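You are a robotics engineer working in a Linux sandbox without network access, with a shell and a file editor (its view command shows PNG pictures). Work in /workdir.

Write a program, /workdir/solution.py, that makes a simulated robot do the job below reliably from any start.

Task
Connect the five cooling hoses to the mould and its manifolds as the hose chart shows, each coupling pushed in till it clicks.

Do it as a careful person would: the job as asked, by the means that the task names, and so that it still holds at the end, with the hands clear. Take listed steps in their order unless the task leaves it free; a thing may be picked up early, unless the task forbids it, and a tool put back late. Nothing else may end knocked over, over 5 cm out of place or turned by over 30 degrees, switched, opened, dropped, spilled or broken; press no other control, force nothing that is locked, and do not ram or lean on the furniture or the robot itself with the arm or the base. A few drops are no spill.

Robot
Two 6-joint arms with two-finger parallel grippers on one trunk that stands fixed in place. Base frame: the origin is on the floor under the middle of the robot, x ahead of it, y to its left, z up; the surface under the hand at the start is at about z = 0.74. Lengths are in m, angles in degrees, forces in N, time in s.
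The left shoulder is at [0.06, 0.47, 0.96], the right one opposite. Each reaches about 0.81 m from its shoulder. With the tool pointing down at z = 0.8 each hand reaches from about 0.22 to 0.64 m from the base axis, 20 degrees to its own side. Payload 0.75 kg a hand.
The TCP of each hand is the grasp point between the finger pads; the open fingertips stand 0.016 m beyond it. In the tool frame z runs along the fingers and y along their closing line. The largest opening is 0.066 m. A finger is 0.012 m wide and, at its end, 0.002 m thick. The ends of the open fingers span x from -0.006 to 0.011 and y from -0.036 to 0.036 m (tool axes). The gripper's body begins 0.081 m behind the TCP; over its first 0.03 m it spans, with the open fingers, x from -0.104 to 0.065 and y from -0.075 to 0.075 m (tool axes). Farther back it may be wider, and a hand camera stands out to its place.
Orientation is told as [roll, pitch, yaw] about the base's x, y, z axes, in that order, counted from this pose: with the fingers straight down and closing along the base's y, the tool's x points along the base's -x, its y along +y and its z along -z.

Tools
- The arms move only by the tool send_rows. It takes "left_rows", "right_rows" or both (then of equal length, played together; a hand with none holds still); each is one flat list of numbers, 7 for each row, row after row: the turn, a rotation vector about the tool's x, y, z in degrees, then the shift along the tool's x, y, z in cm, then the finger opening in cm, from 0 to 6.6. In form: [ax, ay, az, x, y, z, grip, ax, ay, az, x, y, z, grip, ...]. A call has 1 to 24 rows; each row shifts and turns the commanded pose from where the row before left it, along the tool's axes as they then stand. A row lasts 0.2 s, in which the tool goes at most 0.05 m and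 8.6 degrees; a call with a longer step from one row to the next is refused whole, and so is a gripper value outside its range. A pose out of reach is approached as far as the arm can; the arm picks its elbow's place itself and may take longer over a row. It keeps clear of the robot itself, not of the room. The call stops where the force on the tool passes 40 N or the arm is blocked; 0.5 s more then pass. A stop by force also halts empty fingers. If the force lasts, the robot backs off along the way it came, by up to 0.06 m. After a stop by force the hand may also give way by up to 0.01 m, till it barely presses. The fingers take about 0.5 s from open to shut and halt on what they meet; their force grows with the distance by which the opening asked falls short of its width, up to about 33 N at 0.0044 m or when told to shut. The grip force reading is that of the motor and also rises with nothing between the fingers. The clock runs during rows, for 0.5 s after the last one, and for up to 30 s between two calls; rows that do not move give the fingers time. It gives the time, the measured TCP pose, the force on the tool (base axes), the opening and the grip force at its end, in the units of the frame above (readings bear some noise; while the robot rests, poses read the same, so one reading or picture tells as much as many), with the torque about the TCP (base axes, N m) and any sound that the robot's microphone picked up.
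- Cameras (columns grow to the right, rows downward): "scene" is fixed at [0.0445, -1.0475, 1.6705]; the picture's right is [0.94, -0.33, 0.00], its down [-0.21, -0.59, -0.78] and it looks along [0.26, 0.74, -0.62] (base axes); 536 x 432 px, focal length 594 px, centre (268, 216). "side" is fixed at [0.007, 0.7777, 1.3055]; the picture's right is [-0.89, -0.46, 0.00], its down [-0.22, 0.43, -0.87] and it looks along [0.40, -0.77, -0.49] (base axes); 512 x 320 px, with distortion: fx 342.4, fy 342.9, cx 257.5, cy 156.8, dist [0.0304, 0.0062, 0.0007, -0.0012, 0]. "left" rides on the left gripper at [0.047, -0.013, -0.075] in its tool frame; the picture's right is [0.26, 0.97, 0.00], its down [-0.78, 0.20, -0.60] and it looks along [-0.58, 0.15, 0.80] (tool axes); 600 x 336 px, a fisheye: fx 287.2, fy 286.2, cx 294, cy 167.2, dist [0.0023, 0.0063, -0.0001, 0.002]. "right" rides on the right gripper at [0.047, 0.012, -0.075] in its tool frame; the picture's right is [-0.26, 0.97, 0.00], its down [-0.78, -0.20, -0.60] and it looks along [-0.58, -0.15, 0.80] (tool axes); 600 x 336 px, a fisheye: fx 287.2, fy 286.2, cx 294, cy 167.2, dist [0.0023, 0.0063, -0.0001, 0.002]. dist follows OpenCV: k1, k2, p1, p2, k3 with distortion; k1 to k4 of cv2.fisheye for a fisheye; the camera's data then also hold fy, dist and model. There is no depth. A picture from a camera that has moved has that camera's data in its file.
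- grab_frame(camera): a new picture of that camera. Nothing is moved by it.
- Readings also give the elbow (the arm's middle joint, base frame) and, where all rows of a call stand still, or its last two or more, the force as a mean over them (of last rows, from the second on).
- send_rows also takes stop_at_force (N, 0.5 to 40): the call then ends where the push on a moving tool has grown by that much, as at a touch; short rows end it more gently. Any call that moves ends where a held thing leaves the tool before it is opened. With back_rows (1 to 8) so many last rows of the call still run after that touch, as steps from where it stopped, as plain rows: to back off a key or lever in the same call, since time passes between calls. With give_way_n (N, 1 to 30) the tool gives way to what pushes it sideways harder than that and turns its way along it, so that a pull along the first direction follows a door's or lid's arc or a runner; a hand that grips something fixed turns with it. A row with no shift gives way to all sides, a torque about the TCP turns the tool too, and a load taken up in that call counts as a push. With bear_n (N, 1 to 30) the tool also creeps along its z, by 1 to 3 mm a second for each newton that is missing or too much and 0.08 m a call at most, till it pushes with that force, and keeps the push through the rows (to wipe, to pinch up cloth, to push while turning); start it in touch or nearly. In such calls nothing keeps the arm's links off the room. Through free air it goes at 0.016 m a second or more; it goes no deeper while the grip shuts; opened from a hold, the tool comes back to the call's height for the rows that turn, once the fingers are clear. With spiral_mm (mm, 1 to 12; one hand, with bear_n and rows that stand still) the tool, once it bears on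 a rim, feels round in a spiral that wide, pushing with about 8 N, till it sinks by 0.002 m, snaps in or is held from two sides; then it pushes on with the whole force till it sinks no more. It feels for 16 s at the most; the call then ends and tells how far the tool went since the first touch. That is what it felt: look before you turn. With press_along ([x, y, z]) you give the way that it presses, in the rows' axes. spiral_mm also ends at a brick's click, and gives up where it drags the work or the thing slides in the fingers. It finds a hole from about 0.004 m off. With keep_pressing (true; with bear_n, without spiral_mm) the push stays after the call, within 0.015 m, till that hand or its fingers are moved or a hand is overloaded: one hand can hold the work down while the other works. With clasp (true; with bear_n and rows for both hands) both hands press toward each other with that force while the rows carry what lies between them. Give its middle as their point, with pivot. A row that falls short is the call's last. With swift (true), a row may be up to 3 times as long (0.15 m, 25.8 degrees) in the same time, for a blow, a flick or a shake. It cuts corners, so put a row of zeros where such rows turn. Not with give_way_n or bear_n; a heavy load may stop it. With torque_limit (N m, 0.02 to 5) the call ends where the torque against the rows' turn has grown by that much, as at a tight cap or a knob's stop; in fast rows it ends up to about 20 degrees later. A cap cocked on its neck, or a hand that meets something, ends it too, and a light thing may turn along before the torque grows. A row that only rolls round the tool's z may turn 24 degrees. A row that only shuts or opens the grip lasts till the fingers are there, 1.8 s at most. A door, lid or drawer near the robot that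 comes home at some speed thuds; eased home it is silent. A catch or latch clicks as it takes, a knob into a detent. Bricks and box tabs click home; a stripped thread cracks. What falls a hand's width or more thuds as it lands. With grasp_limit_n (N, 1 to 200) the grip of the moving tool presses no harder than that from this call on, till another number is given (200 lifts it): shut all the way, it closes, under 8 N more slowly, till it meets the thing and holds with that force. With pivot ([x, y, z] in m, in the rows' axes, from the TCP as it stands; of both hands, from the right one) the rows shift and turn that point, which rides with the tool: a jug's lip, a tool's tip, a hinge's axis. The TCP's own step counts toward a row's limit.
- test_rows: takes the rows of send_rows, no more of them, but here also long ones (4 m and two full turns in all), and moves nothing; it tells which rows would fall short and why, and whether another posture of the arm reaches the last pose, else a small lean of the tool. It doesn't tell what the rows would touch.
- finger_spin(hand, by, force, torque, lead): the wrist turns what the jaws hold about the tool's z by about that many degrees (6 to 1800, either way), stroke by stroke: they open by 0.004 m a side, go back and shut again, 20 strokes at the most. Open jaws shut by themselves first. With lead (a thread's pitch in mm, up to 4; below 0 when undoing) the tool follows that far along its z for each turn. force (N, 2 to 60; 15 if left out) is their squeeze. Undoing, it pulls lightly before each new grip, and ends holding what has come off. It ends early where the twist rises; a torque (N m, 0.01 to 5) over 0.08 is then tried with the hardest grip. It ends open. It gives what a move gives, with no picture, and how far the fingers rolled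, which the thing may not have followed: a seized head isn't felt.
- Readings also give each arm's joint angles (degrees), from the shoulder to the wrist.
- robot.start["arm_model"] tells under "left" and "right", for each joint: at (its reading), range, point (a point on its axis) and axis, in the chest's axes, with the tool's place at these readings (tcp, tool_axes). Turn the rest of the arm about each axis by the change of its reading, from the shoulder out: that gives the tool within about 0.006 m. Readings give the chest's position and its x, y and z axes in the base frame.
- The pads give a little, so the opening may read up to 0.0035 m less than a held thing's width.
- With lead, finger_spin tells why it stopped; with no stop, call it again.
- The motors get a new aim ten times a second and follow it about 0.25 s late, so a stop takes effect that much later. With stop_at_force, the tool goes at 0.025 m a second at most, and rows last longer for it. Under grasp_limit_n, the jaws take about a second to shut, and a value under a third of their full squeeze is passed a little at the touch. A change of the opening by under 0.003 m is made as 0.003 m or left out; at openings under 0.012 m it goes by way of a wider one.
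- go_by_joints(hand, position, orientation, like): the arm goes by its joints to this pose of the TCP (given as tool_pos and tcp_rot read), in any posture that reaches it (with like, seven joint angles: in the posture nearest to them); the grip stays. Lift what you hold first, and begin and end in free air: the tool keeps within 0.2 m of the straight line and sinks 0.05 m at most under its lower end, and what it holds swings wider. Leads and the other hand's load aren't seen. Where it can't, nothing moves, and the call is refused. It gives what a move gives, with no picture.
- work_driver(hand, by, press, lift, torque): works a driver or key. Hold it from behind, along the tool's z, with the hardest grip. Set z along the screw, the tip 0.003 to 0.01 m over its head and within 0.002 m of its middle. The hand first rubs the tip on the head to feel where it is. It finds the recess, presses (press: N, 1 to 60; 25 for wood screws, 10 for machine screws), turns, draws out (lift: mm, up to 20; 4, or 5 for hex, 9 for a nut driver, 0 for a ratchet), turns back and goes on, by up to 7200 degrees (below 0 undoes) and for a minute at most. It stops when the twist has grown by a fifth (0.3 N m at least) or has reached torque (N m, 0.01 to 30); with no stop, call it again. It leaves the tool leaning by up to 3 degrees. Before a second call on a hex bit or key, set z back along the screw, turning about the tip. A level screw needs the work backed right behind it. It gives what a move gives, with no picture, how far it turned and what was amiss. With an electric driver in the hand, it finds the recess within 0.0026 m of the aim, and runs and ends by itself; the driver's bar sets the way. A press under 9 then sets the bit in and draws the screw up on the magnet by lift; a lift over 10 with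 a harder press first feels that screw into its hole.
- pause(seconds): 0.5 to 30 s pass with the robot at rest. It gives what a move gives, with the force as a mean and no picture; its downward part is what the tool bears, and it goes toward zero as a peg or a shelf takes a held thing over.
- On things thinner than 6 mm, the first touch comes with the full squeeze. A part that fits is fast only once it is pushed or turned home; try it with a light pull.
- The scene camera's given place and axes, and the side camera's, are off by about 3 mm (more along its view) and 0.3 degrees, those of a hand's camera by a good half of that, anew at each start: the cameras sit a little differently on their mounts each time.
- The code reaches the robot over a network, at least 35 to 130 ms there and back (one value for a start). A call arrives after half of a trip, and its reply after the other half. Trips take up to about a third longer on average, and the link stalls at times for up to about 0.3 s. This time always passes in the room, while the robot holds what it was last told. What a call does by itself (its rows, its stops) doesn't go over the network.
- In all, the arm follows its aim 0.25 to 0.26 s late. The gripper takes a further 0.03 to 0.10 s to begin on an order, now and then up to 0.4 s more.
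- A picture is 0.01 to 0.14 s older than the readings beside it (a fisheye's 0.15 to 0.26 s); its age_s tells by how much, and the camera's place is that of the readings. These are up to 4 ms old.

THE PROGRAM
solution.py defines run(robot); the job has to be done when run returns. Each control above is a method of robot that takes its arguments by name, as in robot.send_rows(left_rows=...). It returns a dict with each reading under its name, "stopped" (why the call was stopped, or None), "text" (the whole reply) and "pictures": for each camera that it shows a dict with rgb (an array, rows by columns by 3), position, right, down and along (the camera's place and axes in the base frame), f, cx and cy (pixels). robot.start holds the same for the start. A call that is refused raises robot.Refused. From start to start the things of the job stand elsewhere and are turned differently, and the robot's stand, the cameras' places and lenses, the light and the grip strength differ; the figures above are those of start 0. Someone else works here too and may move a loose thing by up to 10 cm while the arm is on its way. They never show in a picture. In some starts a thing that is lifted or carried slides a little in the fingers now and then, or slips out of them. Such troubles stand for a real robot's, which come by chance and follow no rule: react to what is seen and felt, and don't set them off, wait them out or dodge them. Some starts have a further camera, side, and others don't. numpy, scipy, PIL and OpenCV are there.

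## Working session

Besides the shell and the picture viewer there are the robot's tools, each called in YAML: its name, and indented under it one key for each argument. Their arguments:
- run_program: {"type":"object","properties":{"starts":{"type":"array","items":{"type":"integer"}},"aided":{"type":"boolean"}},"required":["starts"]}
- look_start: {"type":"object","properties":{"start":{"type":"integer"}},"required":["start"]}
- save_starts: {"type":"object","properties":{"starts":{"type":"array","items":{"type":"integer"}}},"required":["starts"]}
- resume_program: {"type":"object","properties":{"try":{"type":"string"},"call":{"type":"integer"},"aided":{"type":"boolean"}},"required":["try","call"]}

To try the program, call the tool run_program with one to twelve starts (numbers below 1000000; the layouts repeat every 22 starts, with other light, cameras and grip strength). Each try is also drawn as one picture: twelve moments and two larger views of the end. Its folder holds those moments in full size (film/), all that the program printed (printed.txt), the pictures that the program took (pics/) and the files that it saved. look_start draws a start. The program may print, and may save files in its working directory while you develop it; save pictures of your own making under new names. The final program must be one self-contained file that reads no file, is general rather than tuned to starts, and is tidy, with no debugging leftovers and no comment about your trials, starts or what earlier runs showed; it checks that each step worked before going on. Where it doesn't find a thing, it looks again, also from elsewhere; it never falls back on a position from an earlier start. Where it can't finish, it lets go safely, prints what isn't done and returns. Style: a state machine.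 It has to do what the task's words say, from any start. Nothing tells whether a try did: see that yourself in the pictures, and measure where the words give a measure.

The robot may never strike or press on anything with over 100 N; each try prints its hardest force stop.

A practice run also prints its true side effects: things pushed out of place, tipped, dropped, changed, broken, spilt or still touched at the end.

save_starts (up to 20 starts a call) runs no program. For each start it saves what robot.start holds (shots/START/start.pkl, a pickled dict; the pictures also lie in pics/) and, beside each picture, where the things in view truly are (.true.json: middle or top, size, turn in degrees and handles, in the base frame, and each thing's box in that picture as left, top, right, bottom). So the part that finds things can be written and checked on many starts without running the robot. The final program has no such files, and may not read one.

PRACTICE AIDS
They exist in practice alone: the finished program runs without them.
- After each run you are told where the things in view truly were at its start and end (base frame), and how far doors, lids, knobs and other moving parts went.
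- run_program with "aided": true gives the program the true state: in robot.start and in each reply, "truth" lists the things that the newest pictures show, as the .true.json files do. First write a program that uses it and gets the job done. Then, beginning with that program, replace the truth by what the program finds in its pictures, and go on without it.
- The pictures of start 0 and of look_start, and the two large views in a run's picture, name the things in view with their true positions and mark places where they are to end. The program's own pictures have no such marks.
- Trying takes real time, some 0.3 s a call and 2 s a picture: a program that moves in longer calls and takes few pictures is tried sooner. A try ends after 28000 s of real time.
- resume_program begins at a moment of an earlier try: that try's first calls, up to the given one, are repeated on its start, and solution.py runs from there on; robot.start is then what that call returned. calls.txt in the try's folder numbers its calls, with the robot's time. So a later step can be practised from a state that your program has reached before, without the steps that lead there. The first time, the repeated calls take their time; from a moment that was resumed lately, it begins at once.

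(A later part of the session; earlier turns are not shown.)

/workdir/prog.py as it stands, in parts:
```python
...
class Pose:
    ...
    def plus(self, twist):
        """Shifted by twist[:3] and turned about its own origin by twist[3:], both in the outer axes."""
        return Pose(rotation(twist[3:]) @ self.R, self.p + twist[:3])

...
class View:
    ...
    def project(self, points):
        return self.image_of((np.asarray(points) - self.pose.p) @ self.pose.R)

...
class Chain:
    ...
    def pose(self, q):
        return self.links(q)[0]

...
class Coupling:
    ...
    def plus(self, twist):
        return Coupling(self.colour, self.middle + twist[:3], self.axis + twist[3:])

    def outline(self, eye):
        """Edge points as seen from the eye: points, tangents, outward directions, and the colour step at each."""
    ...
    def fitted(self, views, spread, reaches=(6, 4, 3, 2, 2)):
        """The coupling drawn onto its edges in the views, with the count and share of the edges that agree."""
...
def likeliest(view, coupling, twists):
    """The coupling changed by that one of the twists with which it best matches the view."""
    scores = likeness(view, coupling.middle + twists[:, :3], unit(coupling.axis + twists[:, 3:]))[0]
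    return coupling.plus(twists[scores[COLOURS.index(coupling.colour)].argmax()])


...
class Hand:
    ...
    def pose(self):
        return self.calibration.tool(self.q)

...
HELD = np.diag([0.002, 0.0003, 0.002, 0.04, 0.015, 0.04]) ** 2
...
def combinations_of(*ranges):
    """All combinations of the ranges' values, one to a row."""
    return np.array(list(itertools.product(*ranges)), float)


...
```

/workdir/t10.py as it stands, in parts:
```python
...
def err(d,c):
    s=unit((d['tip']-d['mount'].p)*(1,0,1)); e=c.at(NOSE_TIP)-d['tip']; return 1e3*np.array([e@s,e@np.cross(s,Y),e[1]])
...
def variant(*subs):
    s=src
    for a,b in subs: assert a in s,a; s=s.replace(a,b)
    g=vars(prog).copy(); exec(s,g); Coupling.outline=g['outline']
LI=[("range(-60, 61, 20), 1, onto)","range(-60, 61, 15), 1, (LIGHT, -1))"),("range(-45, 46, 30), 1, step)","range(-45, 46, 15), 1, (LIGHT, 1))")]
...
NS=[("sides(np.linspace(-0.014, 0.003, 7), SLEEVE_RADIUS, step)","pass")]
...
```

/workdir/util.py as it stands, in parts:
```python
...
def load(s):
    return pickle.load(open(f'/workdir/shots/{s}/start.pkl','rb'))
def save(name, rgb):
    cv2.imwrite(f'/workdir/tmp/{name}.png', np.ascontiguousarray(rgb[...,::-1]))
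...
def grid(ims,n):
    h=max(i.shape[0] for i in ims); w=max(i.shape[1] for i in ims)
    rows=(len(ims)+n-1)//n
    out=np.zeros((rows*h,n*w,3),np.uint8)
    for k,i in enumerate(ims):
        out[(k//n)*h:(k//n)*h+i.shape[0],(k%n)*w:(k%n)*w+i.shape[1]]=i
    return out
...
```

View /workdir/tmp/a.png

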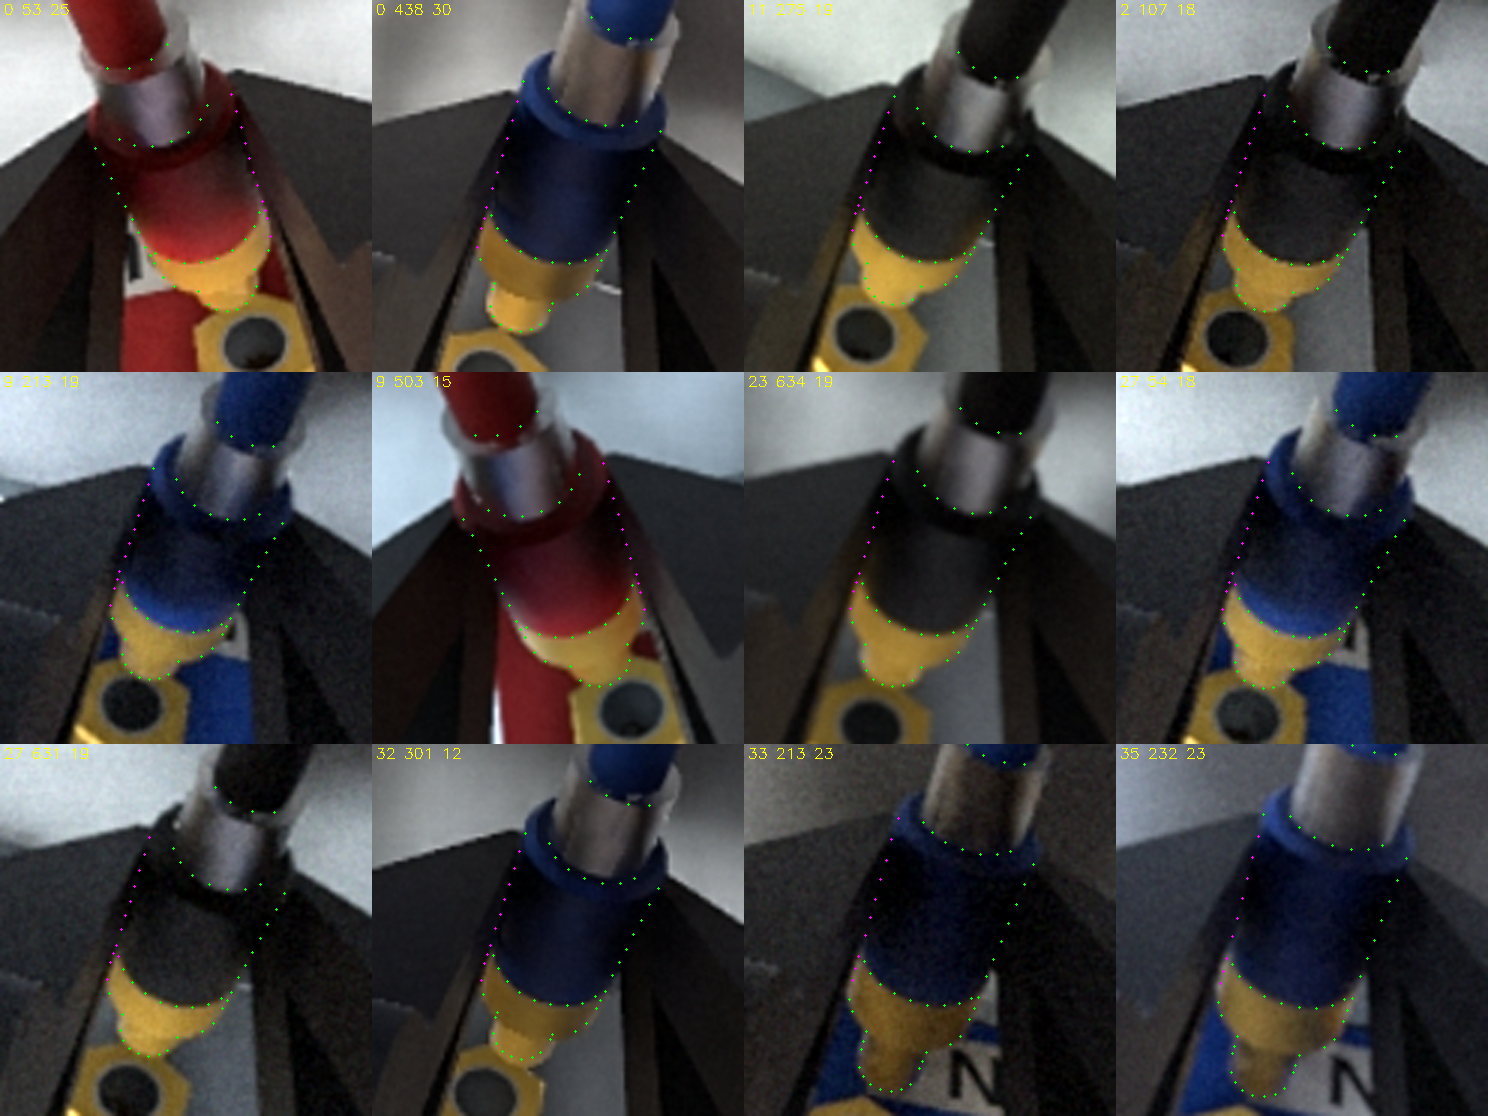

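```bash
cd /workdir && cat > t11.py <<'E'
from t10 import *
rng=np.random.default_rng(0)
def multi(view,taken):
    fits=[taken.fitted([view],HELD)]
    across=np.cross(taken.axis,Y)
    for depth in (-0.004,0,0.003):
        tw=[np.r_[a*taken.axis+(depth+s)*across,t*across] for a,s,t in combinations_of(np.arange(-0.014,0.0141,0.001),(-0.001,0,0.001),np.arange(-0.6,0.61,0.05))]
        fits.append(likeliest(view,taken,np.array(tw)).fitted([view],HELD))
    return fits
for name,subs in dict(base=[],ns=NS,lightns=LI+NS).items():
    variant(*subs); R=[];S=[]
    for d in D:
        v=d['V'][1]; F=multi(v,d['taken']); b=max(F[1:],key=lambda f:f.agree)
        R.append((F[0].agree,b.agree,np.linalg.norm(err(d,F[0])),np.linalg.norm(err(d,b))))
        t=d['taken']; ac=np.cross(t.axis,Y); t=t.plus(np.r_[rng.uniform(-.008,.008)*t.axis+rng.uniform(-.002,.002)*ac,rng.uniform(-.3,.3)*ac])
        F=multi(v,t); b=max(F[1:],key=lambda f:f.agree)
        S.append((F[0].agree,b.agree,np.linalg.norm(err(d,F[0])),np.linalg.norm(err(d,b))))
    for nm,A in (('plain',np.array(R)),('slid',np.array(S))):
        for bonus in (-99,0,3,5,8,99):
            e=np.where(A[:,1]>A[:,0]+bonus,A[:,3],A[:,2]); print(name,nm,bonus,'mean %.2f'%e.mean(),'>2.5:',(e>2.5).sum(),'>4:',(e>4).sum(),'max %.1f'%e.max())
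E
time python3 t11.py
```

```text
base plain -99 mean 2.18 >2.5: 24 >4: 8 max 11.8
base plain 0 mean 1.36 >2.5: 9 >4: 3 max 4.3
base plain 3 mean 1.12 >2.5: 3 >4: 1 max 4.3
base plain 5 mean 1.08 >2.5: 3 >4: 1 max 4.0
base plain 8 mean 1.10 >2.5: 3 >4: 1 max 4.0
base plain 99 mean 1.10 >2.5: 3 >4: 1 max 4.0
base slid -99 mean 2.49 >2.5: 31 >4: 10 max 13.1
base slid 0 mean 2.49 >2.5: 30 >4: 10 max 13.1
base slid 3 mean 2.63 >2.5: 30 >4: 11 max 13.1
base slid 5 mean 2.85 >2.5: 32 >4: 14 max 13.1
base slid 8 mean 3.45 >2.5: 35 >4: 22 max 11.7
base slid 99 mean 6.54 >2.5: 64 >4: 57 max 12.3
ns plain -99 mean 2.09 >2.5: 22 >4: 6 max 12.0
ns plain 0 mean 1.22 >2.5: 5 >4: 0 max 2.9
ns plain 3 mean 1.09 >2.5: 3 >4: 0 max 2.9
ns plain 5 mean 1.07 >2.5: 3 >4: 0 max 2.9
ns plain 8 mean 1.07 >2.5: 3 >4: 0 max 2.9
ns plain 99 mean 1.07 >2.5: 3 >4: 0 max 2.9
ns slid -99 mean 2.49 >2.5: 25 >4: 11 max 12.7
ns slid 0 mean 2.42 >2.5: 25 >4: 13 max 11.0
ns slid 3 mean 2.28 >2.5: 25 >4: 12 max 7.3
ns slid 5 mean 2.64 >2.5: 29 >4: 16 max 12.2
ns slid 8 mean 3.09 >2.5: 32 >4: 23 max 12.2
ns slid 99 mean 6.19 >2.5: 66 >4: 62 max 12.2
lightns plain -99 mean 2.27 >2.5: 23 >4: 7 max 17.6
lightns plain 0 mean 1.16 >2.5: 4 >4: 1 max 4.3
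lightns plain 3 mean 1.07 >2.5: 3 >4: 1 max 4.3
lightns plain 5 mean 1.03 >2.5: 2 >4: 0 max 3.1
lightns plain 8 mean 1.03 >2.5: 2 >4: 0 max 3.1
lightns plain 99 mean 1.06 >2.5: 3 >4: 0 max 3.8
lightns slid -99 mean 2.13 >2.5: 18 >4: 9 max 7.4
lightns slid 0 mean 2.08 >2.5: 18 >4: 8 max 7.2
lightns slid 3 mean 2.19 >2.5: 20 >4: 8 max 7.3
lightns slid 5 mean 2.52 >2.5: 22 >4: 10 max 10.2
lightns slid 8 mean 2.85 >2.5: 28 >4: 15 max 10.2
lightns slid 99 mean 5.20 >2.5: 57 >4: 44 max 11.8
real	1m22.732s
user	1m20.286s
sys	0m2.366s
```

```bash
cd /workdir && awk -F'[][]' '$2>=535 && $2<=600' runs/017_start35/notes.txt | cut -c1-200; echo; awk -F'[][]' '$2>=395 && $2<=460 || $2>=590 && $2<=625' runs/017_start32/notes.txt | cut -c1-200; echo;  awk -F'[][]' '$2>=245 && $2<=272' runs/017_start23/notes.txt | cut -c1-200
```

```text
[535]   tip [-3.2 -0.8 -0.9]
[538]   held [-1.  -0.1 12.4] [-0.907  0.002  0.42 ] 12 0.29 [12, 7, 9, 14]
[538]   tip [-15.4  -1.9  -1.6]
[539]   tip [-10.8  -1.8  -1.8]
[541]   held [-0.7 -0.1 12.4] [-0.906  0.003  0.423] 9 0.21 [9, 6, 11, 10]
[541]   tip [-7.3 -1.8 -2.5]
[542]   tip [-4.6 -2.  -1.9]
[545]   held [-1.1 -0.1 12.4] [-0.913 -0.004  0.408] 12 0.29 [12, 4, 9, 10]
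[545]   tip [-16.   -2.6  -0.2]
[546]   tip [-11.3  -1.8  -1.9]
[548]   held [-1.1 -0.  12.8] [-0.909  0.003  0.417] 10 0.24 [10, 5, 12, 5]
[548]   tip [-7.4 -1.8 -1.6]
[549]   tip [-3.8 -2.  -2.2]
[552]   held [-0.9 -0.1 12. ] [-0.911  0.003  0.412] 12 0.29 [12, 4, 9, 10]
[552]   tip [-16.7  -1.2   1.4]
[553]   tip [-11.4  -0.4  -0.8]
[555]   held [-1.2 -0.1 12.7] [-0.904  0.007  0.428] 9 0.21 [9, 9, 5, 5]
[555]   tip [-7.3 -1.  -1.5]
[556]   tip [-3.8 -1.4 -2.7]
[557] PRINT Setback: the coupling cannot be brought before its port
[557] -- recover
[557] -- lay_down
[559]   held [-0.9 -0.2 12.5] [-0.912 -0.006  0.41 ] 9 0.21 [9, 1, 3, 4]
[560] -- let_go
[562] -- survey
[571] loose red(-89,-205,8|-32|0.78)
[571]    blue 1228.7 ['5.8', '22.9']
[571]    black 1125.6 ['25.6']
[571]    red 1198.4 ['26.3', '6.6']
[571] -- choose
[571] plan 2.47 red(-89,-205)>C
[571] move right red [ -89.1 -205.4    8. ] C {'lean': 25, 'roll': 0, 'place': -0.006, 'opening': 0.034} roll 0 cost 2.42 None
[571] -- pick
[574]   seen [ 0.3 -0.6  0.1] 33 0.62 0.98 0
[576]   seen [0.1 0.  0.3] 30 0.55 0.86 38
[577]   down [-0.  -3.2 12.8] [-6.4 -7.4  3.3]
[578]   down [ 1.1 -2.   4.5] [-5.7 -7.   4.6]
[579]   down [ 2.  -0.8  1.1] [ -6.9 -10.    8.1]
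[580]   shut 0.0145 [2.7 1.  1.2]
[580]   taken [-0.3 -0.  13.5] [-0.904 -0.     0.427]
[580] -- carry
[581] -- aim
[582]   held [-0.2 -0.1 12.6] [-0.909 -0.004  0.416] 10 0.24 [10, 2, 2, 1]
[583]   tip [-24.5  -2.2  -4.4] [ 1.    -0.003 -0.007]
[585]   held [-0.6 -0.  13.2] [-0.907 -0.003  0.421] 3 0.07 [3, 1, 5, 4]
[585] PRINT Setback: the coupling does not show between the fingers
[585] -- recover
[585] -- lay_down
[587]   held [-12.9   0.   22. ] [-0.567  0.     0.824] 7 0.17 [0, 7, 6, 2]
[587] PRINT Setback: the coupling does not show between the fingers
[587] -- let_go
[589] -- survey
[590] PRINT Setback: the right hand was stopped in row 4 (right hand): the force on the tool passed its limit at 40 N (the readings are from after the stop); the commanded pose is now the measured one
[590] -- recover
[590] -- let_go
[592] -- survey
[600] loose red(-51,-196,8|-23|0.87)
[600]    blue 1228.3 ['5.6', '22.7']
[600]    black 1125.7 ['25.7']
[600]    red 1196.5 ['26.0', '3.0']
[600] -- choose
[600] plan 1.45 red(-51,-196)>C
[600] move right red [ -51.1 -196.     8. ] C {'lean': 31, 'roll': 0, 'place': -0.01, 'opening': 0.028} roll 0 cost 1.43 None
[600] -- pick

[395]   seen [ 0.4 -0.2 -0.1] 37 0.67 0.95 72
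[396]   down [-2.3 -4.8  9.3] [ -7.1 -12.8   3.1]
[397]   down [ 0.1 -0.4  4.4] [ -7.7 -15.3   3.3]
[398]   down [ 0.7 -0.2  2.6] [ -9.6 -16.9   6.7]
[399]   shut 0.0144 [1.1 0.9 1.8]
[399]   taken [-1.3 -0.  14.5] [-0.902 -0.     0.431]
[399] -- carry
[400] -- aim
[401]   held [-0.6 -0.2 14. ] [-0.907 -0.008  0.422] 30 0.71 [30]
[402]   tip [-22.3  -4.6 -11.3] [ 1.    -0.004 -0.014]
[404]   held [-1.  -0.2 14.6] [-0.907 -0.007  0.421] 23 0.55 [23]
[404]   tip [-15.1  -4.7  -8.7]
[405]   tip [-9.6 -4.7 -6.6]
[407]   held [-0.9 -0.1 14.3] [-0.908  0.002  0.418] 25 0.61 [25]
[407]   tip [-6.1 -3.1 -4.1]
[408]   tip [-2.5 -1.8 -3.8]
[411]   held [-0.8 -0.2 14.2] [-0.906 -0.002  0.423] 22 0.52 [22]
[411]   tip [-14.9  -4.7  -7.3]
[412]   tip [-10.3  -3.1  -5.2]
[414]   held [-0.7 -0.1 14.1] [-0.909 -0.002  0.417] 25 0.60 [25]
[414]   tip [-5.5 -2.2 -1.6]
[415]   tip [-2.2 -0.5 -1.2]
[418]   held [-0.5 -0.1 13.9] [-0.905 -0.011  0.426] 30 0.71 [30]
[418]   tip [-14.8  -3.6  -3.4]
[419]   tip [-10.2  -2.1  -1.5]
[421]   held [-0.9 -0.1 14.3] [-0.909 -0.001  0.417] 28 0.68 [28]
[421]   tip [-5.1 -1.8 -0.2]
[422]   tip [-3.2 -0.6 -0.5]
[423]   tip [-1.2  0.2  0. ]
[424]   tip [1.6 0.1 0.6]
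[424] -- push
[425]   press 3/0.0 [ 3.2  0.2 -6.2] [2.3 7.8 4.2]  
[426]   press 2/0.0 [ 5.   0.2 -9.1] [3.4 7.7 1.6]  
[427]   press 0/0.0 [ 4.8  0.3 -9.2] [-1.6 -0.9  5. ]  
[429] -- aim
[430]   held [-1.  -0.1 11.8] [-0.997 -0.008  0.07 ] 30 0.62 [6, 25, 30, 29]
[431]   tip [-22.    2.5   5.7] [1.    0.004 0.007]
[433]   held [-0.6 -0.1 11.1] [-0.997 -0.014  0.077] 25 0.52 [25]
[433]   tip [-13.7   1.7  16.7]
[434]   tip [-10.3   2.2  23.5]
[436]   held [-1.  -0.1 11.7] [-0.998 -0.006  0.069] 30 0.62 [30]
[436]   tip [-3.5  8.7 56.7]
[437]   tip [-1.1  7.6 56.9]
[440]   held [-1.5 -0.2 12.4] [-0.998 -0.003  0.061] 31 0.62 [31]
[440]   tip [-21.   -4.5 -11.9]
[441]   tip [-13.2  -0.5  12. ]
[443]   held [-1.2 -0.2 12.1] [-0.997 -0.004  0.071] 34 0.71 [34]
[443]   tip [-3.   6.7 61.8]
[444]   tip [-2.   6.8 63.6]
[447]   held [-1.  -0.2 11.7] [-0.997 -0.007  0.073] 23 0.48 [23]
[447]   tip [-12.3   3.5  24.5]
[448]   tip [-10.    6.1  35.7]
[450]   held [-0.9 -0.2 11.7] [-0.997 -0.001  0.077] 26 0.54 [26]
[450]   tip [-3.  11.5 67.2]
[451]   tip [-2.8 11.6 65.8]
[452] PRINT Setback: the right hand was stopped in row 4 (right hand): the force on the tool passed its limit at 40 N (the readings are from after the stop); the commanded pose is now the measured one
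[452] -- recover
[452] -- lay_down
[454]   held [-1.1 -0.2 11.9] [-0.998 -0.002  0.07 ] 32 0.67 [32]
[455] -- let_go
[457] -- survey
[590]   held [-3.1 -0.2 14. ] [-0.915  0.002  0.404] 17 0.40 [17]
[590]   tip [-5.9 -2.7 -5.1]
[591]   tip [-3.2 -2.2 -3.9]
[594]   held [-3.  -0.1 13.9] [-0.912 -0.015  0.409] 24 0.57 [24]
[594]   tip [-14.6  -4.1 -10.2]
[595]   tip [-11.4  -4.7  -8.2]
[597]   held [-2.9 -0.1 13.8] [-0.911 -0.002  0.413] 22 0.52 [22]
[597]   tip [-4.1 -4.4 -6.1]
[598]   tip [-3.8 -4.1 -4.7]
[601]   held [-3.1 -0.2 14.2] [-0.913 -0.009  0.408] 22 0.52 [22]
[601]   tip [-13.7  -3.9  -9.3]
[602]   tip [-10.1  -3.1  -7.4]
[604]   held [-2.7 -0.2 13.6] [-0.912  0.     0.41 ] 16 0.38 [16, 11, 14, 18]
[604]   tip [-6.9 -3.6 -5.8]
[605]   tip [-3.8 -2.8 -3.6]
[606] PRINT Setback: the coupling cannot be brought before its port
[606] -- recover
[606] -- lay_down
[608]   held [-2.7 -0.1 13.7] [-0.911 -0.011  0.412] 27 0.64 [27]
[609] -- let_go
[611] -- survey

[258] loose red(-185,-14,10|61|0.90) bla(-114,-47,7|-24|0.89) blu(-152,284,9|-20|0.85) bla(-65,63,8|-23|0.85) blu(-166,176,10|-11|0.83) blu(-54,240,9|0|0.72)
[258]    blue 32.2 ['28.3', '28.7']
[258]    black 1060.9 ['26.2']
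[258]    red 1219.6 ['25.5', '26.3']
[258] -- choose
[258] plan 4.42 blu(-166,176)>3 blu(-54,240)>A bla(-114,-47)>5 blu(-152,284)>B red(-185,-14)>4 bla(-65,63)>2
[258] move left blue [-165.8  175.8    8. ] 3 {'lean': 31, 'roll': 0, 'place': -0.006, 'opening': 0.034} roll 0 cost 0.70 None
[258] -- pick
[261]   seen [ 2.3 -0.6 -0.1] 22 0.51 0.89 44
[263]   seen [1.  0.1 0.3] 19 0.35 0.88 50
[264]   down [-0.5  1.  12.3] [-3.3  2.7  4.4]
[265]   down [-1.3  1.9  3.2] [-4.5  4.3  4.9]
[266]   down [-0.8  1.1  2.7] [-15.3  11.7  22.2]
[267]   shut 0.03 [1.7 5.  3.5]
[267] PRINT Setback: the fingers did not close on one coupling
[267] -- recover
[267] -- let_go
[269] -- survey
```

```bash
cd /workdir && cat > lg.py <<'E'
# lg.py RUN a b : raw log
import sys,pickle,numpy as np,glob,os
np.set_printoptions(precision=1,suppress=True,linewidth=220)
run=sys.argv[1]; L=pickle.load(open(f'runs/{run}/log.pkl','rb'))
base=min(int(os.path.basename(f)[:-4]) for f in glob.glob(f'runs/{run}/states/*.pkl'))
for c in range(int(sys.argv[2]),int(sys.argv[3])+1):
    n,k,r=L[c-base][:3]
    if n!='send_rows': print(c,n); continue
    s='left' if 'left_rows' in k else 'right'; rows=np.array(k[s+'_rows']).reshape(-1,7)
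    print(c,s[0],len(rows),rows[:,:6].sum(0),'p',1e3*np.array(r[s+'_tool_pos']),np.array(r[s+'_tcp_rot']),'q',np.array(r[s+'_joint angles']),'F',np.array(r[s+'_ft_force']),r[s+'_opening'],(r['stopped'] or '')[:40])
    if '-t' in sys.argv: print('   ',[l for l in r['text'].split('\n') if ':' not in l[:25]])
E
python3 lg.py 017_start32 423 452 -t | cut -c1-260
```

```text
423 r 2 [ 0.   0.   0.  -0.2  0.   0. ] p [488.7 -19.  801.3] [  3.9 -22.6  -7.6] q [ 51.9  56.5   0.   51.1 -20.2  58.8  67.2] F [-11.8 -15.3   2.2] 0.0144 
    ["right joints allow a turn about the tool's z of: [100.0, -240.0]"]
424 r 2 [ 0.   0.   0.  -0.2 -0.   0.1] p [491.5 -19.  801.9] [  3.9 -22.6  -7.7] q [ 51.7  57.    0.   50.  -20.   59.3  66.8] F [-12.8 -15.5   0.6] 0.0144 
    ["right joints allow a turn about the tool's z of: [100.0, -240.0]"]
425 r 2 [-0.3 -0.6  0.9 -0.9 -1.2  1.3] p [493.2 -19.3 795.2] [  4.7 -22.7  -7.8] q [ 51.4  57.1   0.   51.2 -20.   57.1  67. ] F [2.3 7.8 4.2] 0.0144 
    ["right joints allow a turn about the tool's z of: [100.0, -240.0]"]
426 r 2 [-1.1 -0.9 -0.1 -0.3  0.7 -0.3] p [495.  -19.5 792. ] [  5.5 -23.1  -8.2] q [ 51.3  57.1   0.   52.  -20.3  55.6  67.6] F [3.4 7.7 1.6] 0.0144 
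    ["right joints allow a turn about the tool's z of: [100.0, -240.0]"]
427 r 2 [ 0.1  0.9 -0.9  1.3  0.4  0.3] p [494.8 -19.4 791.9] [  5.5 -23.1  -8.3] q [ 51.3  57.1   0.   52.  -20.4  55.6  67.8] F [-1.6 -0.9  5. ] 0.0144 
    ["right joints allow a turn about the tool's z of: [100.0, -240.0]"]
428 r 7 [-0.1 -0.2  0.4  2.7 -0.1 -1.7] p [465.1 -23.6 778.4] [  4.1 -22.6  -8. ] q [ 53.5  54.2   0.   60.5 -22.3  52.6  72.3] F [12.3 17.8 -6.2] 0.0144 
    ["right joints allow a turn about the tool's z of: [100.0, -240.0]"]
429 r 5 [-0.4 -0.2 -0.   0.4  0.3 -2.6] p [450.7 -19.8 800.1] [  4.8 -22.8  -8.3] q [ 55.   50.4   0.   63.5 -22.6  53.2  73.9] F [10.1 15.  -4.7] 0.0144 
    ["right joints allow a turn about the tool's z of: [100.0, -250.0]"]
430 grab_frame
431 r 16 [ 2.  20.9 -1.7 -1.6  0.2  1.4] p [472.  -15.3 807.6] [ 3.4 -3.  -5.5] q [48.  66.2  0.  27.6 -0.4 81.7 53.4] F [-16.2 -16.6   0.7] 0.0144 
    ["right joints allow a turn about the tool's z of: [120.0, -220.0]"]
432 r 2 [ 0.   0.   0.  -0.7 -0.2  0.4] p [481.8 -14.7 817.9] [ 4.4 -3.7 -5.5] q [47.3 68.2  0.  21.8 -0.2 84.3 52.6] F [-4.6 -4.7  6.2] 0.0144 
    ["right joints allow a turn about the tool's z of: [120.0, -220.0]"]
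433 grab_frame
434 r 2 [ 0.   0.   0.  -0.3 -0.   0.2] p [485.1 -14.4 824.5] [ 5.1 -4.2 -5.6] q [47.  67.9  0.  21.1 -0.1 84.5 52.4] F [10.  10.7 -1.1] 0.0144 stopped in row 2 (right hand): the force
    ["right joints allow a turn about the tool's z of: [120.0, -220.0]", 'stopped in row 2 (right hand): the force on the tool passed its limit at 40 N (the readings are from after the stop); the commanded pose is now the measured one']
435 r 2 [ 0.   0.   0.  -0.4 -0.   0.3] p [491.1  -8.7 857.2] [ 7.6 -6.1 -5.8] q [47.  66.9  0.  17.2 -0.1 86.2 52.3] F [-21.5 -22.8   9.8] 0.0144 
    ["right joints allow a turn about the tool's z of: [120.0, -220.0]"]
436 grab_frame
437 r 2 [ 0.   0.   0.  -0.1 -0.   0.1] p [493.5  -9.9 857.4] [ 7.7 -6.2 -5.8] q [46.8 67.   0.  17.  -0.1 86.2 52.1] F [-8.9 -9.2 10.8] 0.0144 
    ["right joints allow a turn about the tool's z of: [120.0, -220.0]"]
438 r 11 [ 4.7  3.9 -0.1  2.5 -1.7  5.6] p [469.9 -21.9 780. ] [ 1.7 -1.4 -5.2] q [47.6 69.   0.  27.1 -0.1 81.7 52.8] F [-23.4 -25.7   6.1] 0.0144 
    ["right joints allow a turn about the tool's z of: [120.0, -220.0]"]
439 r 3 [ 0.   0.   0.  -1.1  0.1 -0.6] p [473.9 -20.8 791.4] [ 2.3 -2.  -5.3] q [47.4 68.8  0.  25.4 -0.2 82.8 52.6] F [-0.2 -0.9  0.2] 0.0144 stopped in row 3 (right hand): the force
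    ['right hand out of reach, approached as far as the arm can: row 2 (row 2: joint 2 at its end (1 is at the shoulder); short by 0.005 m and 0.0 degrees)', "right joints allow a turn about the tool's z of: [120.0, -220.0]", 'stopped in row 3 (right hand): th
440 grab_frame
441 r 3 [ 0.   0.   0.  -1.1  0.2 -0.6] p [481.5 -17.2 814.7] [ 4.  -3.3 -5.4] q [47.1 68.2  0.  22.3 -0.1 84.4 52.4] F [10.3 10.8 -1.3] 0.0144 stopped in row 3 (right hand): the force
    ['right hand out of reach, approached as far as the arm can: row 3 (row 3: joint 2 at its end (1 is at the shoulder); short by 0.006 m and 0.0 degrees)', "right joints allow a turn about the tool's z of: [120.0, -220.0]", 'stopped in row 3 (right hand): th
442 r 2 [ 0.   0.   0.  -0.7  0.   0.5] p [491.5 -10.8 863. ] [ 7.4 -6.  -5.6] q [46.8 67.   0.  15.8 -0.1 87.7 52. ] F [-8.2 -9.2  1.5] 0.0144 stopped in row 2 (right hand): the force
    ["right joints allow a turn about the tool's z of: [120.0, -220.0]", 'stopped in row 2 (right hand): the force on the tool passed its limit at 40 N (the readings are from after the stop); the commanded pose is now the measured one']
443 grab_frame
444 r 2 [ 0.   0.   0.  -0.1 -0.   0.1] p [491.9 -10.4 864.2] [ 7.6 -6.1 -5.6] q [46.8 67.6  0.  14.3 -0.2 88.4 52. ] F [-3.1 -3.6  3.3] 0.0144 
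    ["right joints allow a turn about the tool's z of: [120.0, -220.0]"]
445 r 11 [ 4.5  3.6  0.4  2.5 -1.6  6. ] p [469.9 -16.8 794.1] [ 2.8 -2.4 -5.8] q [48.  67.2  0.  28.2 -0.3 81.  53.6] F [-14.8 -17.2   1.1] 0.0144 
    ["right joints allow a turn about the tool's z of: [120.0, -220.0]"]
446 r 2 [ 0.   0.   0.  -1.   0.  -0.5] p [482.4 -13.2 823.3] [ 4.9 -4.  -5.8] q [47.3 68.   0.  21.1 -0.2 84.6 53. ] F [11.1 11.9 -1.3] 0.0144 stopped in row 2 (right hand): the force
    ["right joints allow a turn about the tool's z of: [120.0, -220.0]", 'stopped in row 2 (right hand): the force on the tool passed its limit at 40 N (the readings are from after the stop); the commanded pose is now the measured one']
447 grab_frame
448 r 2 [ 0.   0.   0.  -0.2 -0.   0.2] p [484.7 -10.7 834.2] [ 5.8 -4.6 -5.9] q [47.3 67.4  0.  20.3 -0.2 84.9 53. ] F [-13.5 -14.    1.1] 0.0144 
    ["right joints allow a turn about the tool's z of: [120.0, -220.0]"]
449 r 2 [ 0.   0.   0.  -0.4 -0.1  0.3] p [491.7  -5.9 865.4] [ 8.4 -6.5 -6.1] q [47.1 67.7  0.  14.  -0.1 87.6 52.7] F [-10.  -10.9  12.9] 0.0144 
    ["right joints allow a turn about the tool's z of: [120.0, -220.0]"]
450 grab_frame
451 r 2 [ 0.   0.   0.  -0.1 -0.   0.1] p [491.9  -5.8 864. ] [ 8.4 -6.5 -6.1] q [47.1 68.1  0.  13.5 -0.1 87.8 52.6] F [-6.2 -5.6 14.6] 0.0144 
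    ["right joints allow a turn about the tool's z of: [0.0, 0.0]"]
452 r 12 [ 5.7  3.9  0.   2.5 -2.3  6.4] p [478.5 -16.1 834.4] [ 3.8 -3.4 -5.8] q [47.4 67.4  0.  20.1 -0.4 87.4 53.1] F [-7.9 -8.5 -1.2] 0.0144 stopped in row 4 (right hand): the force
    ["right joints allow a turn about the tool's z of: [120.0, -220.0]", 'stopped in row 4 (right hand): the force on the tool passed its limit at 40 N (the readings are from after the stop); the commanded pose is now the measured one']
```

```bash
cd /workdir && rm -f tmp/a.png && python3 - <<'E'
import pickle,cv2,numpy as np
from util import *
ims=[]
for run,cs in (('017_start35',(537,540,582,584)),('017_start23',(261,263))):
    L=pickle.load(open(f'runs/{run}/log.pkl','rb'))
    for c in cs:
        while L[c][0]!='grab_frame': c-=1
        ims.append(list(L[c][2]['pictures'].values())[0]['rgb'])
save('a',grid(ims,2))
E
```

```text
(no output)
```

View /workdir/tmp/a.png

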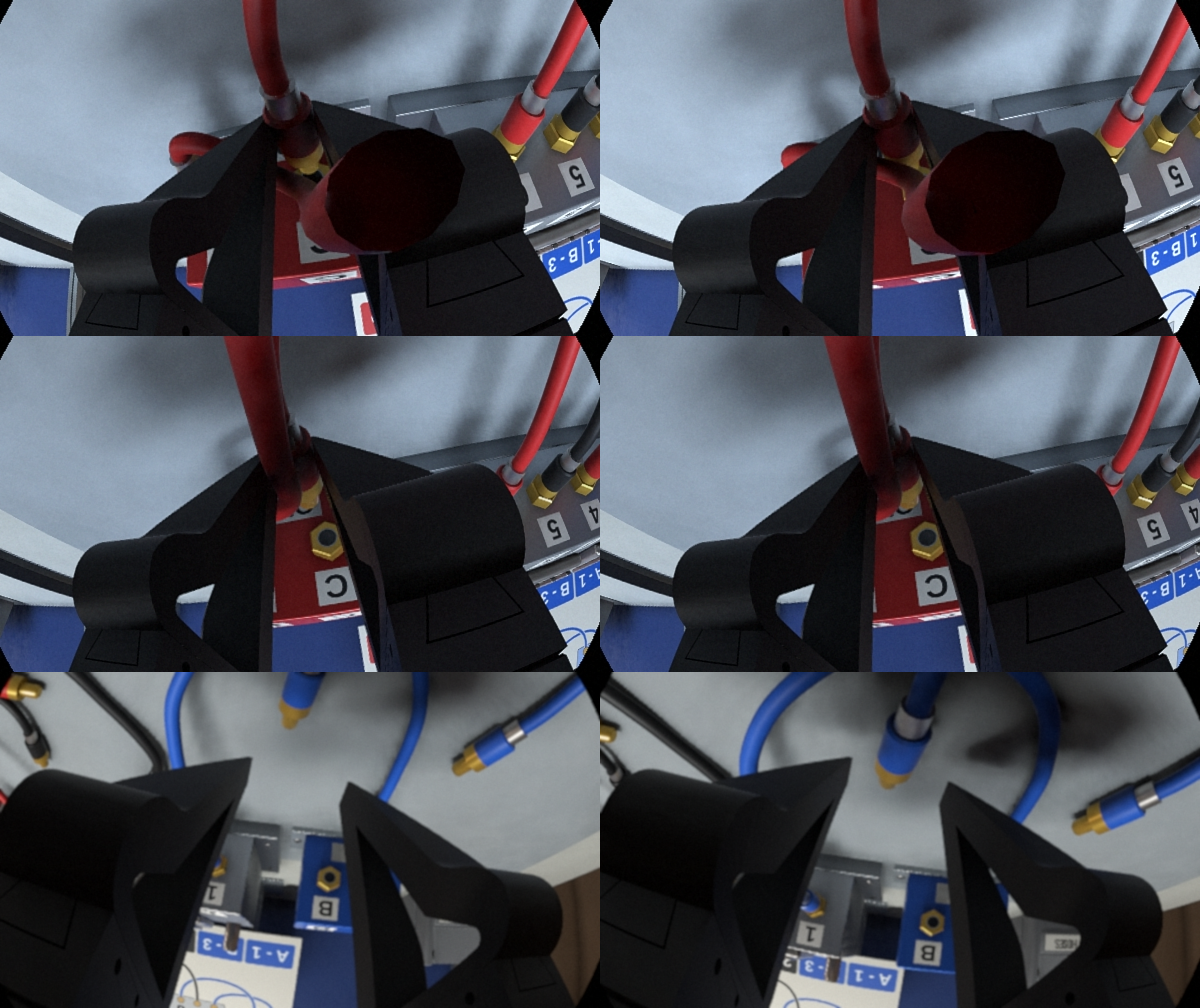

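```bash
cd /workdir && python3 lg.py 017_start23 260 269 -t | cut -c1-330 | grep -v "joints allow.*\]\"\]$"; rm -f tmp/a.png; grep -n "move\|plan\|Setback" runs/017_start35/notes.txt | cut -c1-200; ls runs/017_start35/*.png; cat sv.py
```

```text
260 l 15 [ -9.9 -38.2   4.7 -14.1 -20.2  11. ] p [368.9 234.9 818.4] [  6.8 -30.6 -20.1] q [ 47.2  14.4   0.  130.9 -64.3  21.8  87.2] F [ 0.7 -2.   4.1] 0.034 
261 grab_frame
262 l 9 [ 1.6 -1.7  0.3  0.9 -0.9  3.3] p [371.6 230.3 780.4] [  5.5 -31.8 -20.6] q [ 46.9  21.7   0.  131.3 -89.3  18.6 112.6] F [-4.7  3.3  4.2] 0.034 
263 grab_frame
264 l 3 [ 0.   0.   0.   0.5 -0.   0.9] p [372.4 230.4 770.2] [  5.4 -31.9 -20.5] q [ 46.8  23.7   0.  131.1 -95.1  18.6 118.7] F [-3.3  2.7  4.4] 0.034 
265 l 2 [ 0.   0.   0.   0.4 -0.   0.7] p [371.9 231.  761.2] [  5.3 -31.7 -20.4] q [ 46.6  25.4   0.  131.  -99.5  18.5 123.3] F [-4.5  4.3  4.9] 0.034 
266 l 2 [ 0.   0.   0.   0.1 -0.1  0.3] p [372.4 230.1 760.7] [  5.3 -31.9 -20.3] q [  46.7   25.6    0.   130.9 -100.2   18.7  124.3] F [-15.3  11.7  22.2] 0.0349 
267 l 3 [0. 0. 0. 0. 0. 0.] p [374.8 234.1 761.5] [  5.2 -32.  -19.3] q [  46.1   25.5    0.   131.  -100.    18.9  124.3] F [-0.1 -1.1 -0.4] 0.03 stopped in row 1 (left hand): the force 
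    ["left joints allow a turn about the tool's z of: [300.0, -50.0]", 'stopped in row 1 (left hand): the force on the tool passed its limit at 43 N (the readings are from after the stop); the commanded pose is now the measured one']
268 l 3 [0. 0. 0. 0. 0. 0.] p [375.2 235.3 761.3] [  5.3 -31.9 -18.9] q [ 46.1  25.5   0.  131.  -99.3  19.1 124. ] F [1.8 0.6 1.2] 0.0269 
269 l 10 [-0.1  0.1 -0.4 -1.8  0.4 -5.7] p [358.4 239.9 814.5] [  5.8 -31.2 -18.9] q [ 48.   13.8   0.  133.6 -70.3  21.1  95.2] F [ 4.9 -4.3 -7. ] 0.0269 
10:[33] plan 3.08 bla(-122,49)>2 blu(-90,158)>3 blu(-48,270)>B bla(-103,-70)>5 red(-114,-107)>4 red(-51,-184)>6 red(-38,-238)>C blu(-69,338)>1 blu(-26,449)>A red(-88,-296)>D
11:[33] move left black [-121.6   49.2    8. ] 2 {'lean': 25, 'roll': 0, 'place': -0.006, 'opening': 0.034} roll 0 cost 0.06 None
50:[82] plan 3.45 red(-114,-107)>6 blu(-91,158)>3 blu(-49,270)>B blu(-72,337)>1 bla(-100,-73)>5 blu(-28,448)>A red(-38,-238)>D red(-51,-184)>4 red(-88,-296)>C
51:[82] move right red [-113.7 -107.1    8. ] 6 {'lean': 25, 'roll': 0, 'place': -0.006, 'opening': 0.034} roll 0 cost 0.42 None
95:[155] plan 3.34 red(-38,-238)>D blu(-91,158)>3 bla(-101,-72)>5 red(-23,-191)>4 blu(-48,271)>B blu(-70,338)>1 blu(-25,448)>A red(-88,-296)>C
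96:[155] move right red [ -38.  -238.4    8. ] D {'lean': 17, 'roll': 0, 'place': -0.006, 'opening': 0.034} roll 0 cost 0.10 None
137:[213] plan 3.22 blu(-48,270)>B blu(-91,158)>3 blu(-71,337)>1 blu(-25,448)>A bla(-101,-72)>5 red(-25,-194)>4 red(-93,-294)>C
138:[213] move left blue [-47.7 270.3   8. ] B {'lean': 9, 'roll': 0, 'place': -0.006, 'opening': 0.034} roll 0 cost 0.26 None
178:[265] plan 2.77 blu(-72,138)>3 bla(-100,-72)>5 red(-25,-194)>4 red(-93,-294)>C blu(-71,337)>1 blu(-26,448)>A
179:[265] move left blue [-72.4 137.6   8. ] 3 {'lean': 25, 'roll': 0, 'place': -0.006, 'opening': 0.034} roll 0 cost 0.43 None
217:[313] plan 2.46 blu(-71,337)>1 blu(-28,448)>A bla(-100,-72)>5 red(-25,-194)>4 red(-93,-294)>C
218:[313] move left blue [-70.6 337.4   8. ] 1 {'lean': 9, 'roll': 0, 'place': -0.006, 'opening': 0.034} roll 0 cost 0.34 None
259:[366] plan 1.59 blu(-91,336)>A bla(-100,-72)>5 red(-26,-194)>4 red(-93,-294)>C
260:[366] move left blue [-91.1 335.8   8. ] A {'lean': 9, 'roll': 0, 'place': -0.006, 'opening': 0.034} roll 0 cost 0.26 None
300:[413] plan 2.00 bla(-100,-72)>5 red(-25,-194)>4 red(-94,-294)>C
301:[413] move right black [-100.1  -71.8    8. ] 5 {'lean': 25, 'roll': 0, 'place': -0.006, 'opening': 0.034} roll 8 cost 1.13 None
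365:[481] plan 1.84 red(-26,-194)>4 red(-93,-294)>C
366:[481] move right red [ -25.9 -194.1    8. ] 4 {'lean': 25, 'roll': 0, 'place': -0.006, 'opening': 0.034} roll 16 cost 1.47 None
404:[518] plan 2.50 red(-105,-259)>C
405:[518] move right red [-104.7 -259.1    8. ] C {'lean': 25, 'roll': 0, 'place': -0.006, 'opening': 0.034} roll 0 cost 2.42 None
442:[557] PRINT Setback: the coupling cannot be brought before its port
453:[571] plan 2.47 red(-89,-205)>C
454:[571] move right red [ -89.1 -205.4    8. ] C {'lean': 25, 'roll': 0, 'place': -0.006, 'opening': 0.034} roll 0 cost 2.42 None
468:[585] PRINT Setback: the coupling does not show between the fingers
472:[587] PRINT Setback: the coupling does not show between the fingers
475:[590] PRINT Setback: the right hand was stopped in row 4 (right hand): the force on the tool passed its limit at 40 N (the readings are from after the stop); the commanded pose is now the measured
484:[600] plan 1.45 red(-51,-196)>C
485:[600] move right red [ -51.1 -196.     8. ] C {'lean': 31, 'roll': 0, 'place': -0.01, 'opening': 0.028} roll 0 cost 1.43 None
runs/017_start35/film.png
runs/017_start35/survey01.png
runs/017_start35/survey02.png
runs/017_start35/survey03.png
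runs/017_start35/survey04.png
runs/017_start35/survey05.png
runs/017_start35/survey06.png
runs/017_start35/survey07.png
runs/017_start35/survey08.png
runs/017_start35/survey09.png
runs/017_start35/survey10.png
runs/017_start35/survey11.png
runs/017_start35/survey12.png
runs/017_start35/survey13.png
import sys,glob,cv2
from util import *
fs=sorted(glob.glob(f'runs/{sys.argv[1]}/survey*.png'))
if len(sys.argv)>2: fs=[f for f in fs if str(int(f[-6:-4])) in sys.argv[2:]]
save('a',grid([cv2.imread(f)[...,::-1] for f in fs],2))
```

```bash
cd /workdir && cat > t12.py <<'E'
from t10 import *
import time
rng=np.random.default_rng(0)
def gradients(view,blur,soft_=4):
    fields=[]
    for channel in view.channels:
        soft=cv2.GaussianBlur(channel,(0,0),blur)
        fields.append(np.stack([cv2.Sobel(soft,-1,1,0),cv2.Sobel(soft,-1,0,1)],-1)*blur/16)
    fields=np.array(fields)*~view.hidden[...,None]
    return fields/(np.linalg.norm(fields,axis=-1,keepdims=True)+soft_)
def match(view,fields,c,shifts):
    points,tangents,outward,channel,sign=c.outline(view.pose.p)
    normals=view.normals(points,tangents,outward)[1]*sign[:,None]
    u,v=np.moveaxis(np.round(view.project(points+shifts[:,None])).astype(int),-1,0)
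    return (fields[channel,v.clip(0,335),u.clip(0,599)]*normals).sum((1,2))
def fine(view,fields,c):
    points,tangents,outward,channel,sign=c.outline(view.pose.p)
    px,normals=view.normals(points,tangents,outward)
    return sum((ndimage.map_coordinates(fields[...,k],[channel,px[:,1],px[:,0]],order=1)*normals[:,k]*sign).sum() for k in (0,1))
def multi(view,taken,soft):
    fields=gradients(view,1.0,soft)
    base=taken.fitted([view],HELD)
    across=np.cross(taken.axis,Y); cand=[]
    G=combinations_of(np.arange(-0.014,0.0141,0.0007),np.arange(-0.005,0.0051,0.0007))
    for t in np.arange(-0.6,0.61,0.04):
        c=taken.plus(np.r_[0,0,0,t*across]); sh=G@np.array([taken.axis,across]); s=match(view,fields,c,sh)
        cand.append((s.max(),t,c.plus(np.r_[sh[s.argmax()],0,0,0])))
    cand.sort(key=lambda e:-e[0])
    F=[c.fitted([view],HELD/4,(3,2,2)) for _,_,c in cand[:4]]
    for f in F+[base]: f.sc=fine(view,fields,f)
    return base,max(F,key=lambda f:f.sc)
if __name__=='__main__':
  for name,subs in dict(lightns=LI+NS,light=LI,ns=NS).items():
   for soft in (2,5):
    variant(*subs); R=[];S=[]
    for d in D:
        v=d['V'][1]; a,b=multi(v,d['taken'],soft)
        R.append((a.sc,b.sc,np.linalg.norm(err(d,a)),np.linalg.norm(err(d,b))))
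        t=d['taken']; ac=np.cross(t.axis,Y); t=t.plus(np.r_[rng.uniform(-.008,.008)*t.axis+rng.uniform(-.002,.002)*ac,rng.uniform(-.3,.3)*ac])
        a,b=multi(v,t,soft)
        S.append((a.sc,b.sc,np.linalg.norm(err(d,a)),np.linalg.norm(err(d,b))))
    print(name,soft,'score pct',np.percentile(np.array(R)[:,0],[0,10,50]))
    for nm,A in (('plain',np.array(R)),('slid',np.array(S))):
        for bonus in (0,1.0,1.1,1.2,99):
            e=np.where(A[:,1]>A[:,0]*bonus,A[:,3],A[:,2]); print('  ',nm,bonus,'mean %.2f'%e.mean(),'>2.5:',(e>2.5).sum(),'>4:',(e>4).sum(),'max %.1f'%e.max())
E
time python3 t12.py
```

```text
lightns 2 score pct [11.14 16.1  21.45]
   plain 0 mean 1.67 >2.5: 16 >4: 0 max 3.9
   plain 1.0 mean 1.52 >2.5: 12 >4: 0 max 3.9
   plain 1.1 mean 1.04 >2.5: 3 >4: 0 max 3.1
   plain 1.2 mean 1.04 >2.5: 3 >4: 0 max 3.1
   plain 99 mean 1.06 >2.5: 3 >4: 0 max 3.8
   slid 0 mean 1.57 >2.5: 12 >4: 0 max 3.6
   slid 1.0 mean 1.63 >2.5: 13 >4: 0 max 3.8
   slid 1.1 mean 1.61 >2.5: 12 >4: 0 max 3.8
   slid 1.2 mean 1.62 >2.5: 12 >4: 0 max 3.8
   slid 99 mean 5.26 >2.5: 53 >4: 46 max 12.3
lightns 5 score pct [ 7.54 10.49 14.26]
   plain 0 mean 1.68 >2.5: 16 >4: 1 max 5.1
   plain 1.0 mean 1.46 >2.5: 10 >4: 1 max 5.1
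   plain 1.1 mean 1.03 >2.5: 2 >4: 0 max 3.1
   plain 1.2 mean 1.03 >2.5: 2 >4: 0 max 3.1
   plain 99 mean 1.06 >2.5: 3 >4: 0 max 3.8
   slid 0 mean 1.66 >2.5: 13 >4: 0 max 3.9
   slid 1.0 mean 1.67 >2.5: 13 >4: 0 max 3.9
   slid 1.1 mean 1.66 >2.5: 13 >4: 0 max 3.9
   slid 1.2 mean 1.66 >2.5: 13 >4: 0 max 3.9
   slid 99 mean 5.37 >2.5: 58 >4: 50 max 11.9
light 2 score pct [11.62 18.82 23.28]
   plain 0 mean 1.55 >2.5: 12 >4: 0 max 3.8
   plain 1.0 mean 1.40 >2.5: 8 >4: 0 max 3.8
   plain 1.1 mean 1.03 >2.5: 3 >4: 0 max 3.2
   plain 1.2 mean 1.03 >2.5: 3 >4: 0 max 3.2
   plain 99 mean 1.05 >2.5: 3 >4: 0 max 3.7
   slid 0 mean 1.51 >2.5: 8 >4: 0 max 3.7
   slid 1.0 mean 1.54 >2.5: 9 >4: 0 max 3.7
   slid 1.1 mean 1.57 >2.5: 10 >4: 1 max 4.2
   slid 1.2 mean 1.61 >2.5: 11 >4: 2 max 4.2
   slid 99 mean 4.86 >2.5: 57 >4: 42 max 11.7
light 5 score pct [ 7.82 11.5  15.11]
   plain 0 mean 1.57 >2.5: 10 >4: 0 max 3.8
   plain 1.0 mean 1.39 >2.5: 7 >4: 0 max 3.8
   plain 1.1 mean 1.02 >2.5: 2 >4: 0 max 3.2
   plain 1.2 mean 1.02 >2.5: 2 >4: 0 max 3.2
   plain 99 mean 1.05 >2.5: 3 >4: 0 max 3.7
   slid 0 mean 1.55 >2.5: 15 >4: 1 max 4.2
   slid 1.0 mean 1.60 >2.5: 17 >4: 2 max 4.2
   slid 1.1 mean 1.59 >2.5: 19 >4: 4 max 4.4
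   slid 1.2 mean 1.61 >2.5: 19 >4: 4 max 4.4
   slid 99 mean 4.80 >2.5: 57 >4: 42 max 12.2
ns 2 score pct [10.72 13.88 18.11]
   plain 0 mean 1.98 >2.5: 20 >4: 3 max 4.8
   plain 1.0 mean 1.84 >2.5: 18 >4: 3 max 4.8
   plain 1.1 mean 1.16 >2.5: 4 >4: 0 max 3.6
   plain 1.2 mean 1.06 >2.5: 2 >4: 0 max 2.9
   plain 99 mean 1.07 >2.5: 3 >4: 0 max 2.9
   slid 0 mean 2.05 >2.5: 21 >4: 6 max 6.2
   slid 1.0 mean 2.03 >2.5: 22 >4: 5 max 6.2
   slid 1.1 mean 1.99 >2.5: 22 >4: 4 max 6.2
   slid 1.2 mean 2.09 >2.5: 22 >4: 6 max 6.9
   slid 99 mean 4.66 >2.5: 51 >4: 40 max 13.0
ns 5 score pct [ 6.07  8.52 12.49]
   plain 0 mean 1.91 >2.5: 16 >4: 4 max 5.2
   plain 1.0 mean 1.74 >2.5: 14 >4: 3 max 5.2
   plain 1.1 mean 1.11 >2.5: 3 >4: 1 max 4.1
   plain 1.2 mean 1.07 >2.5: 3 >4: 0 max 2.9
   plain 99 mean 1.07 >2.5: 3 >4: 0 max 2.9
   slid 0 mean 1.73 >2.5: 12 >4: 2 max 4.1
   slid 1.0 mean 1.76 >2.5: 12 >4: 2 max 4.1
   slid 1.1 mean 1.96 >2.5: 16 >4: 5 max 6.0
   slid 1.2 mean 2.00 >2.5: 17 >4: 6 max 6.0
   slid 99 mean 5.11 >2.5: 52 >4: 46 max 11.7
real	3m33.367s
user	3m23.805s
sys	0m8.460s
```

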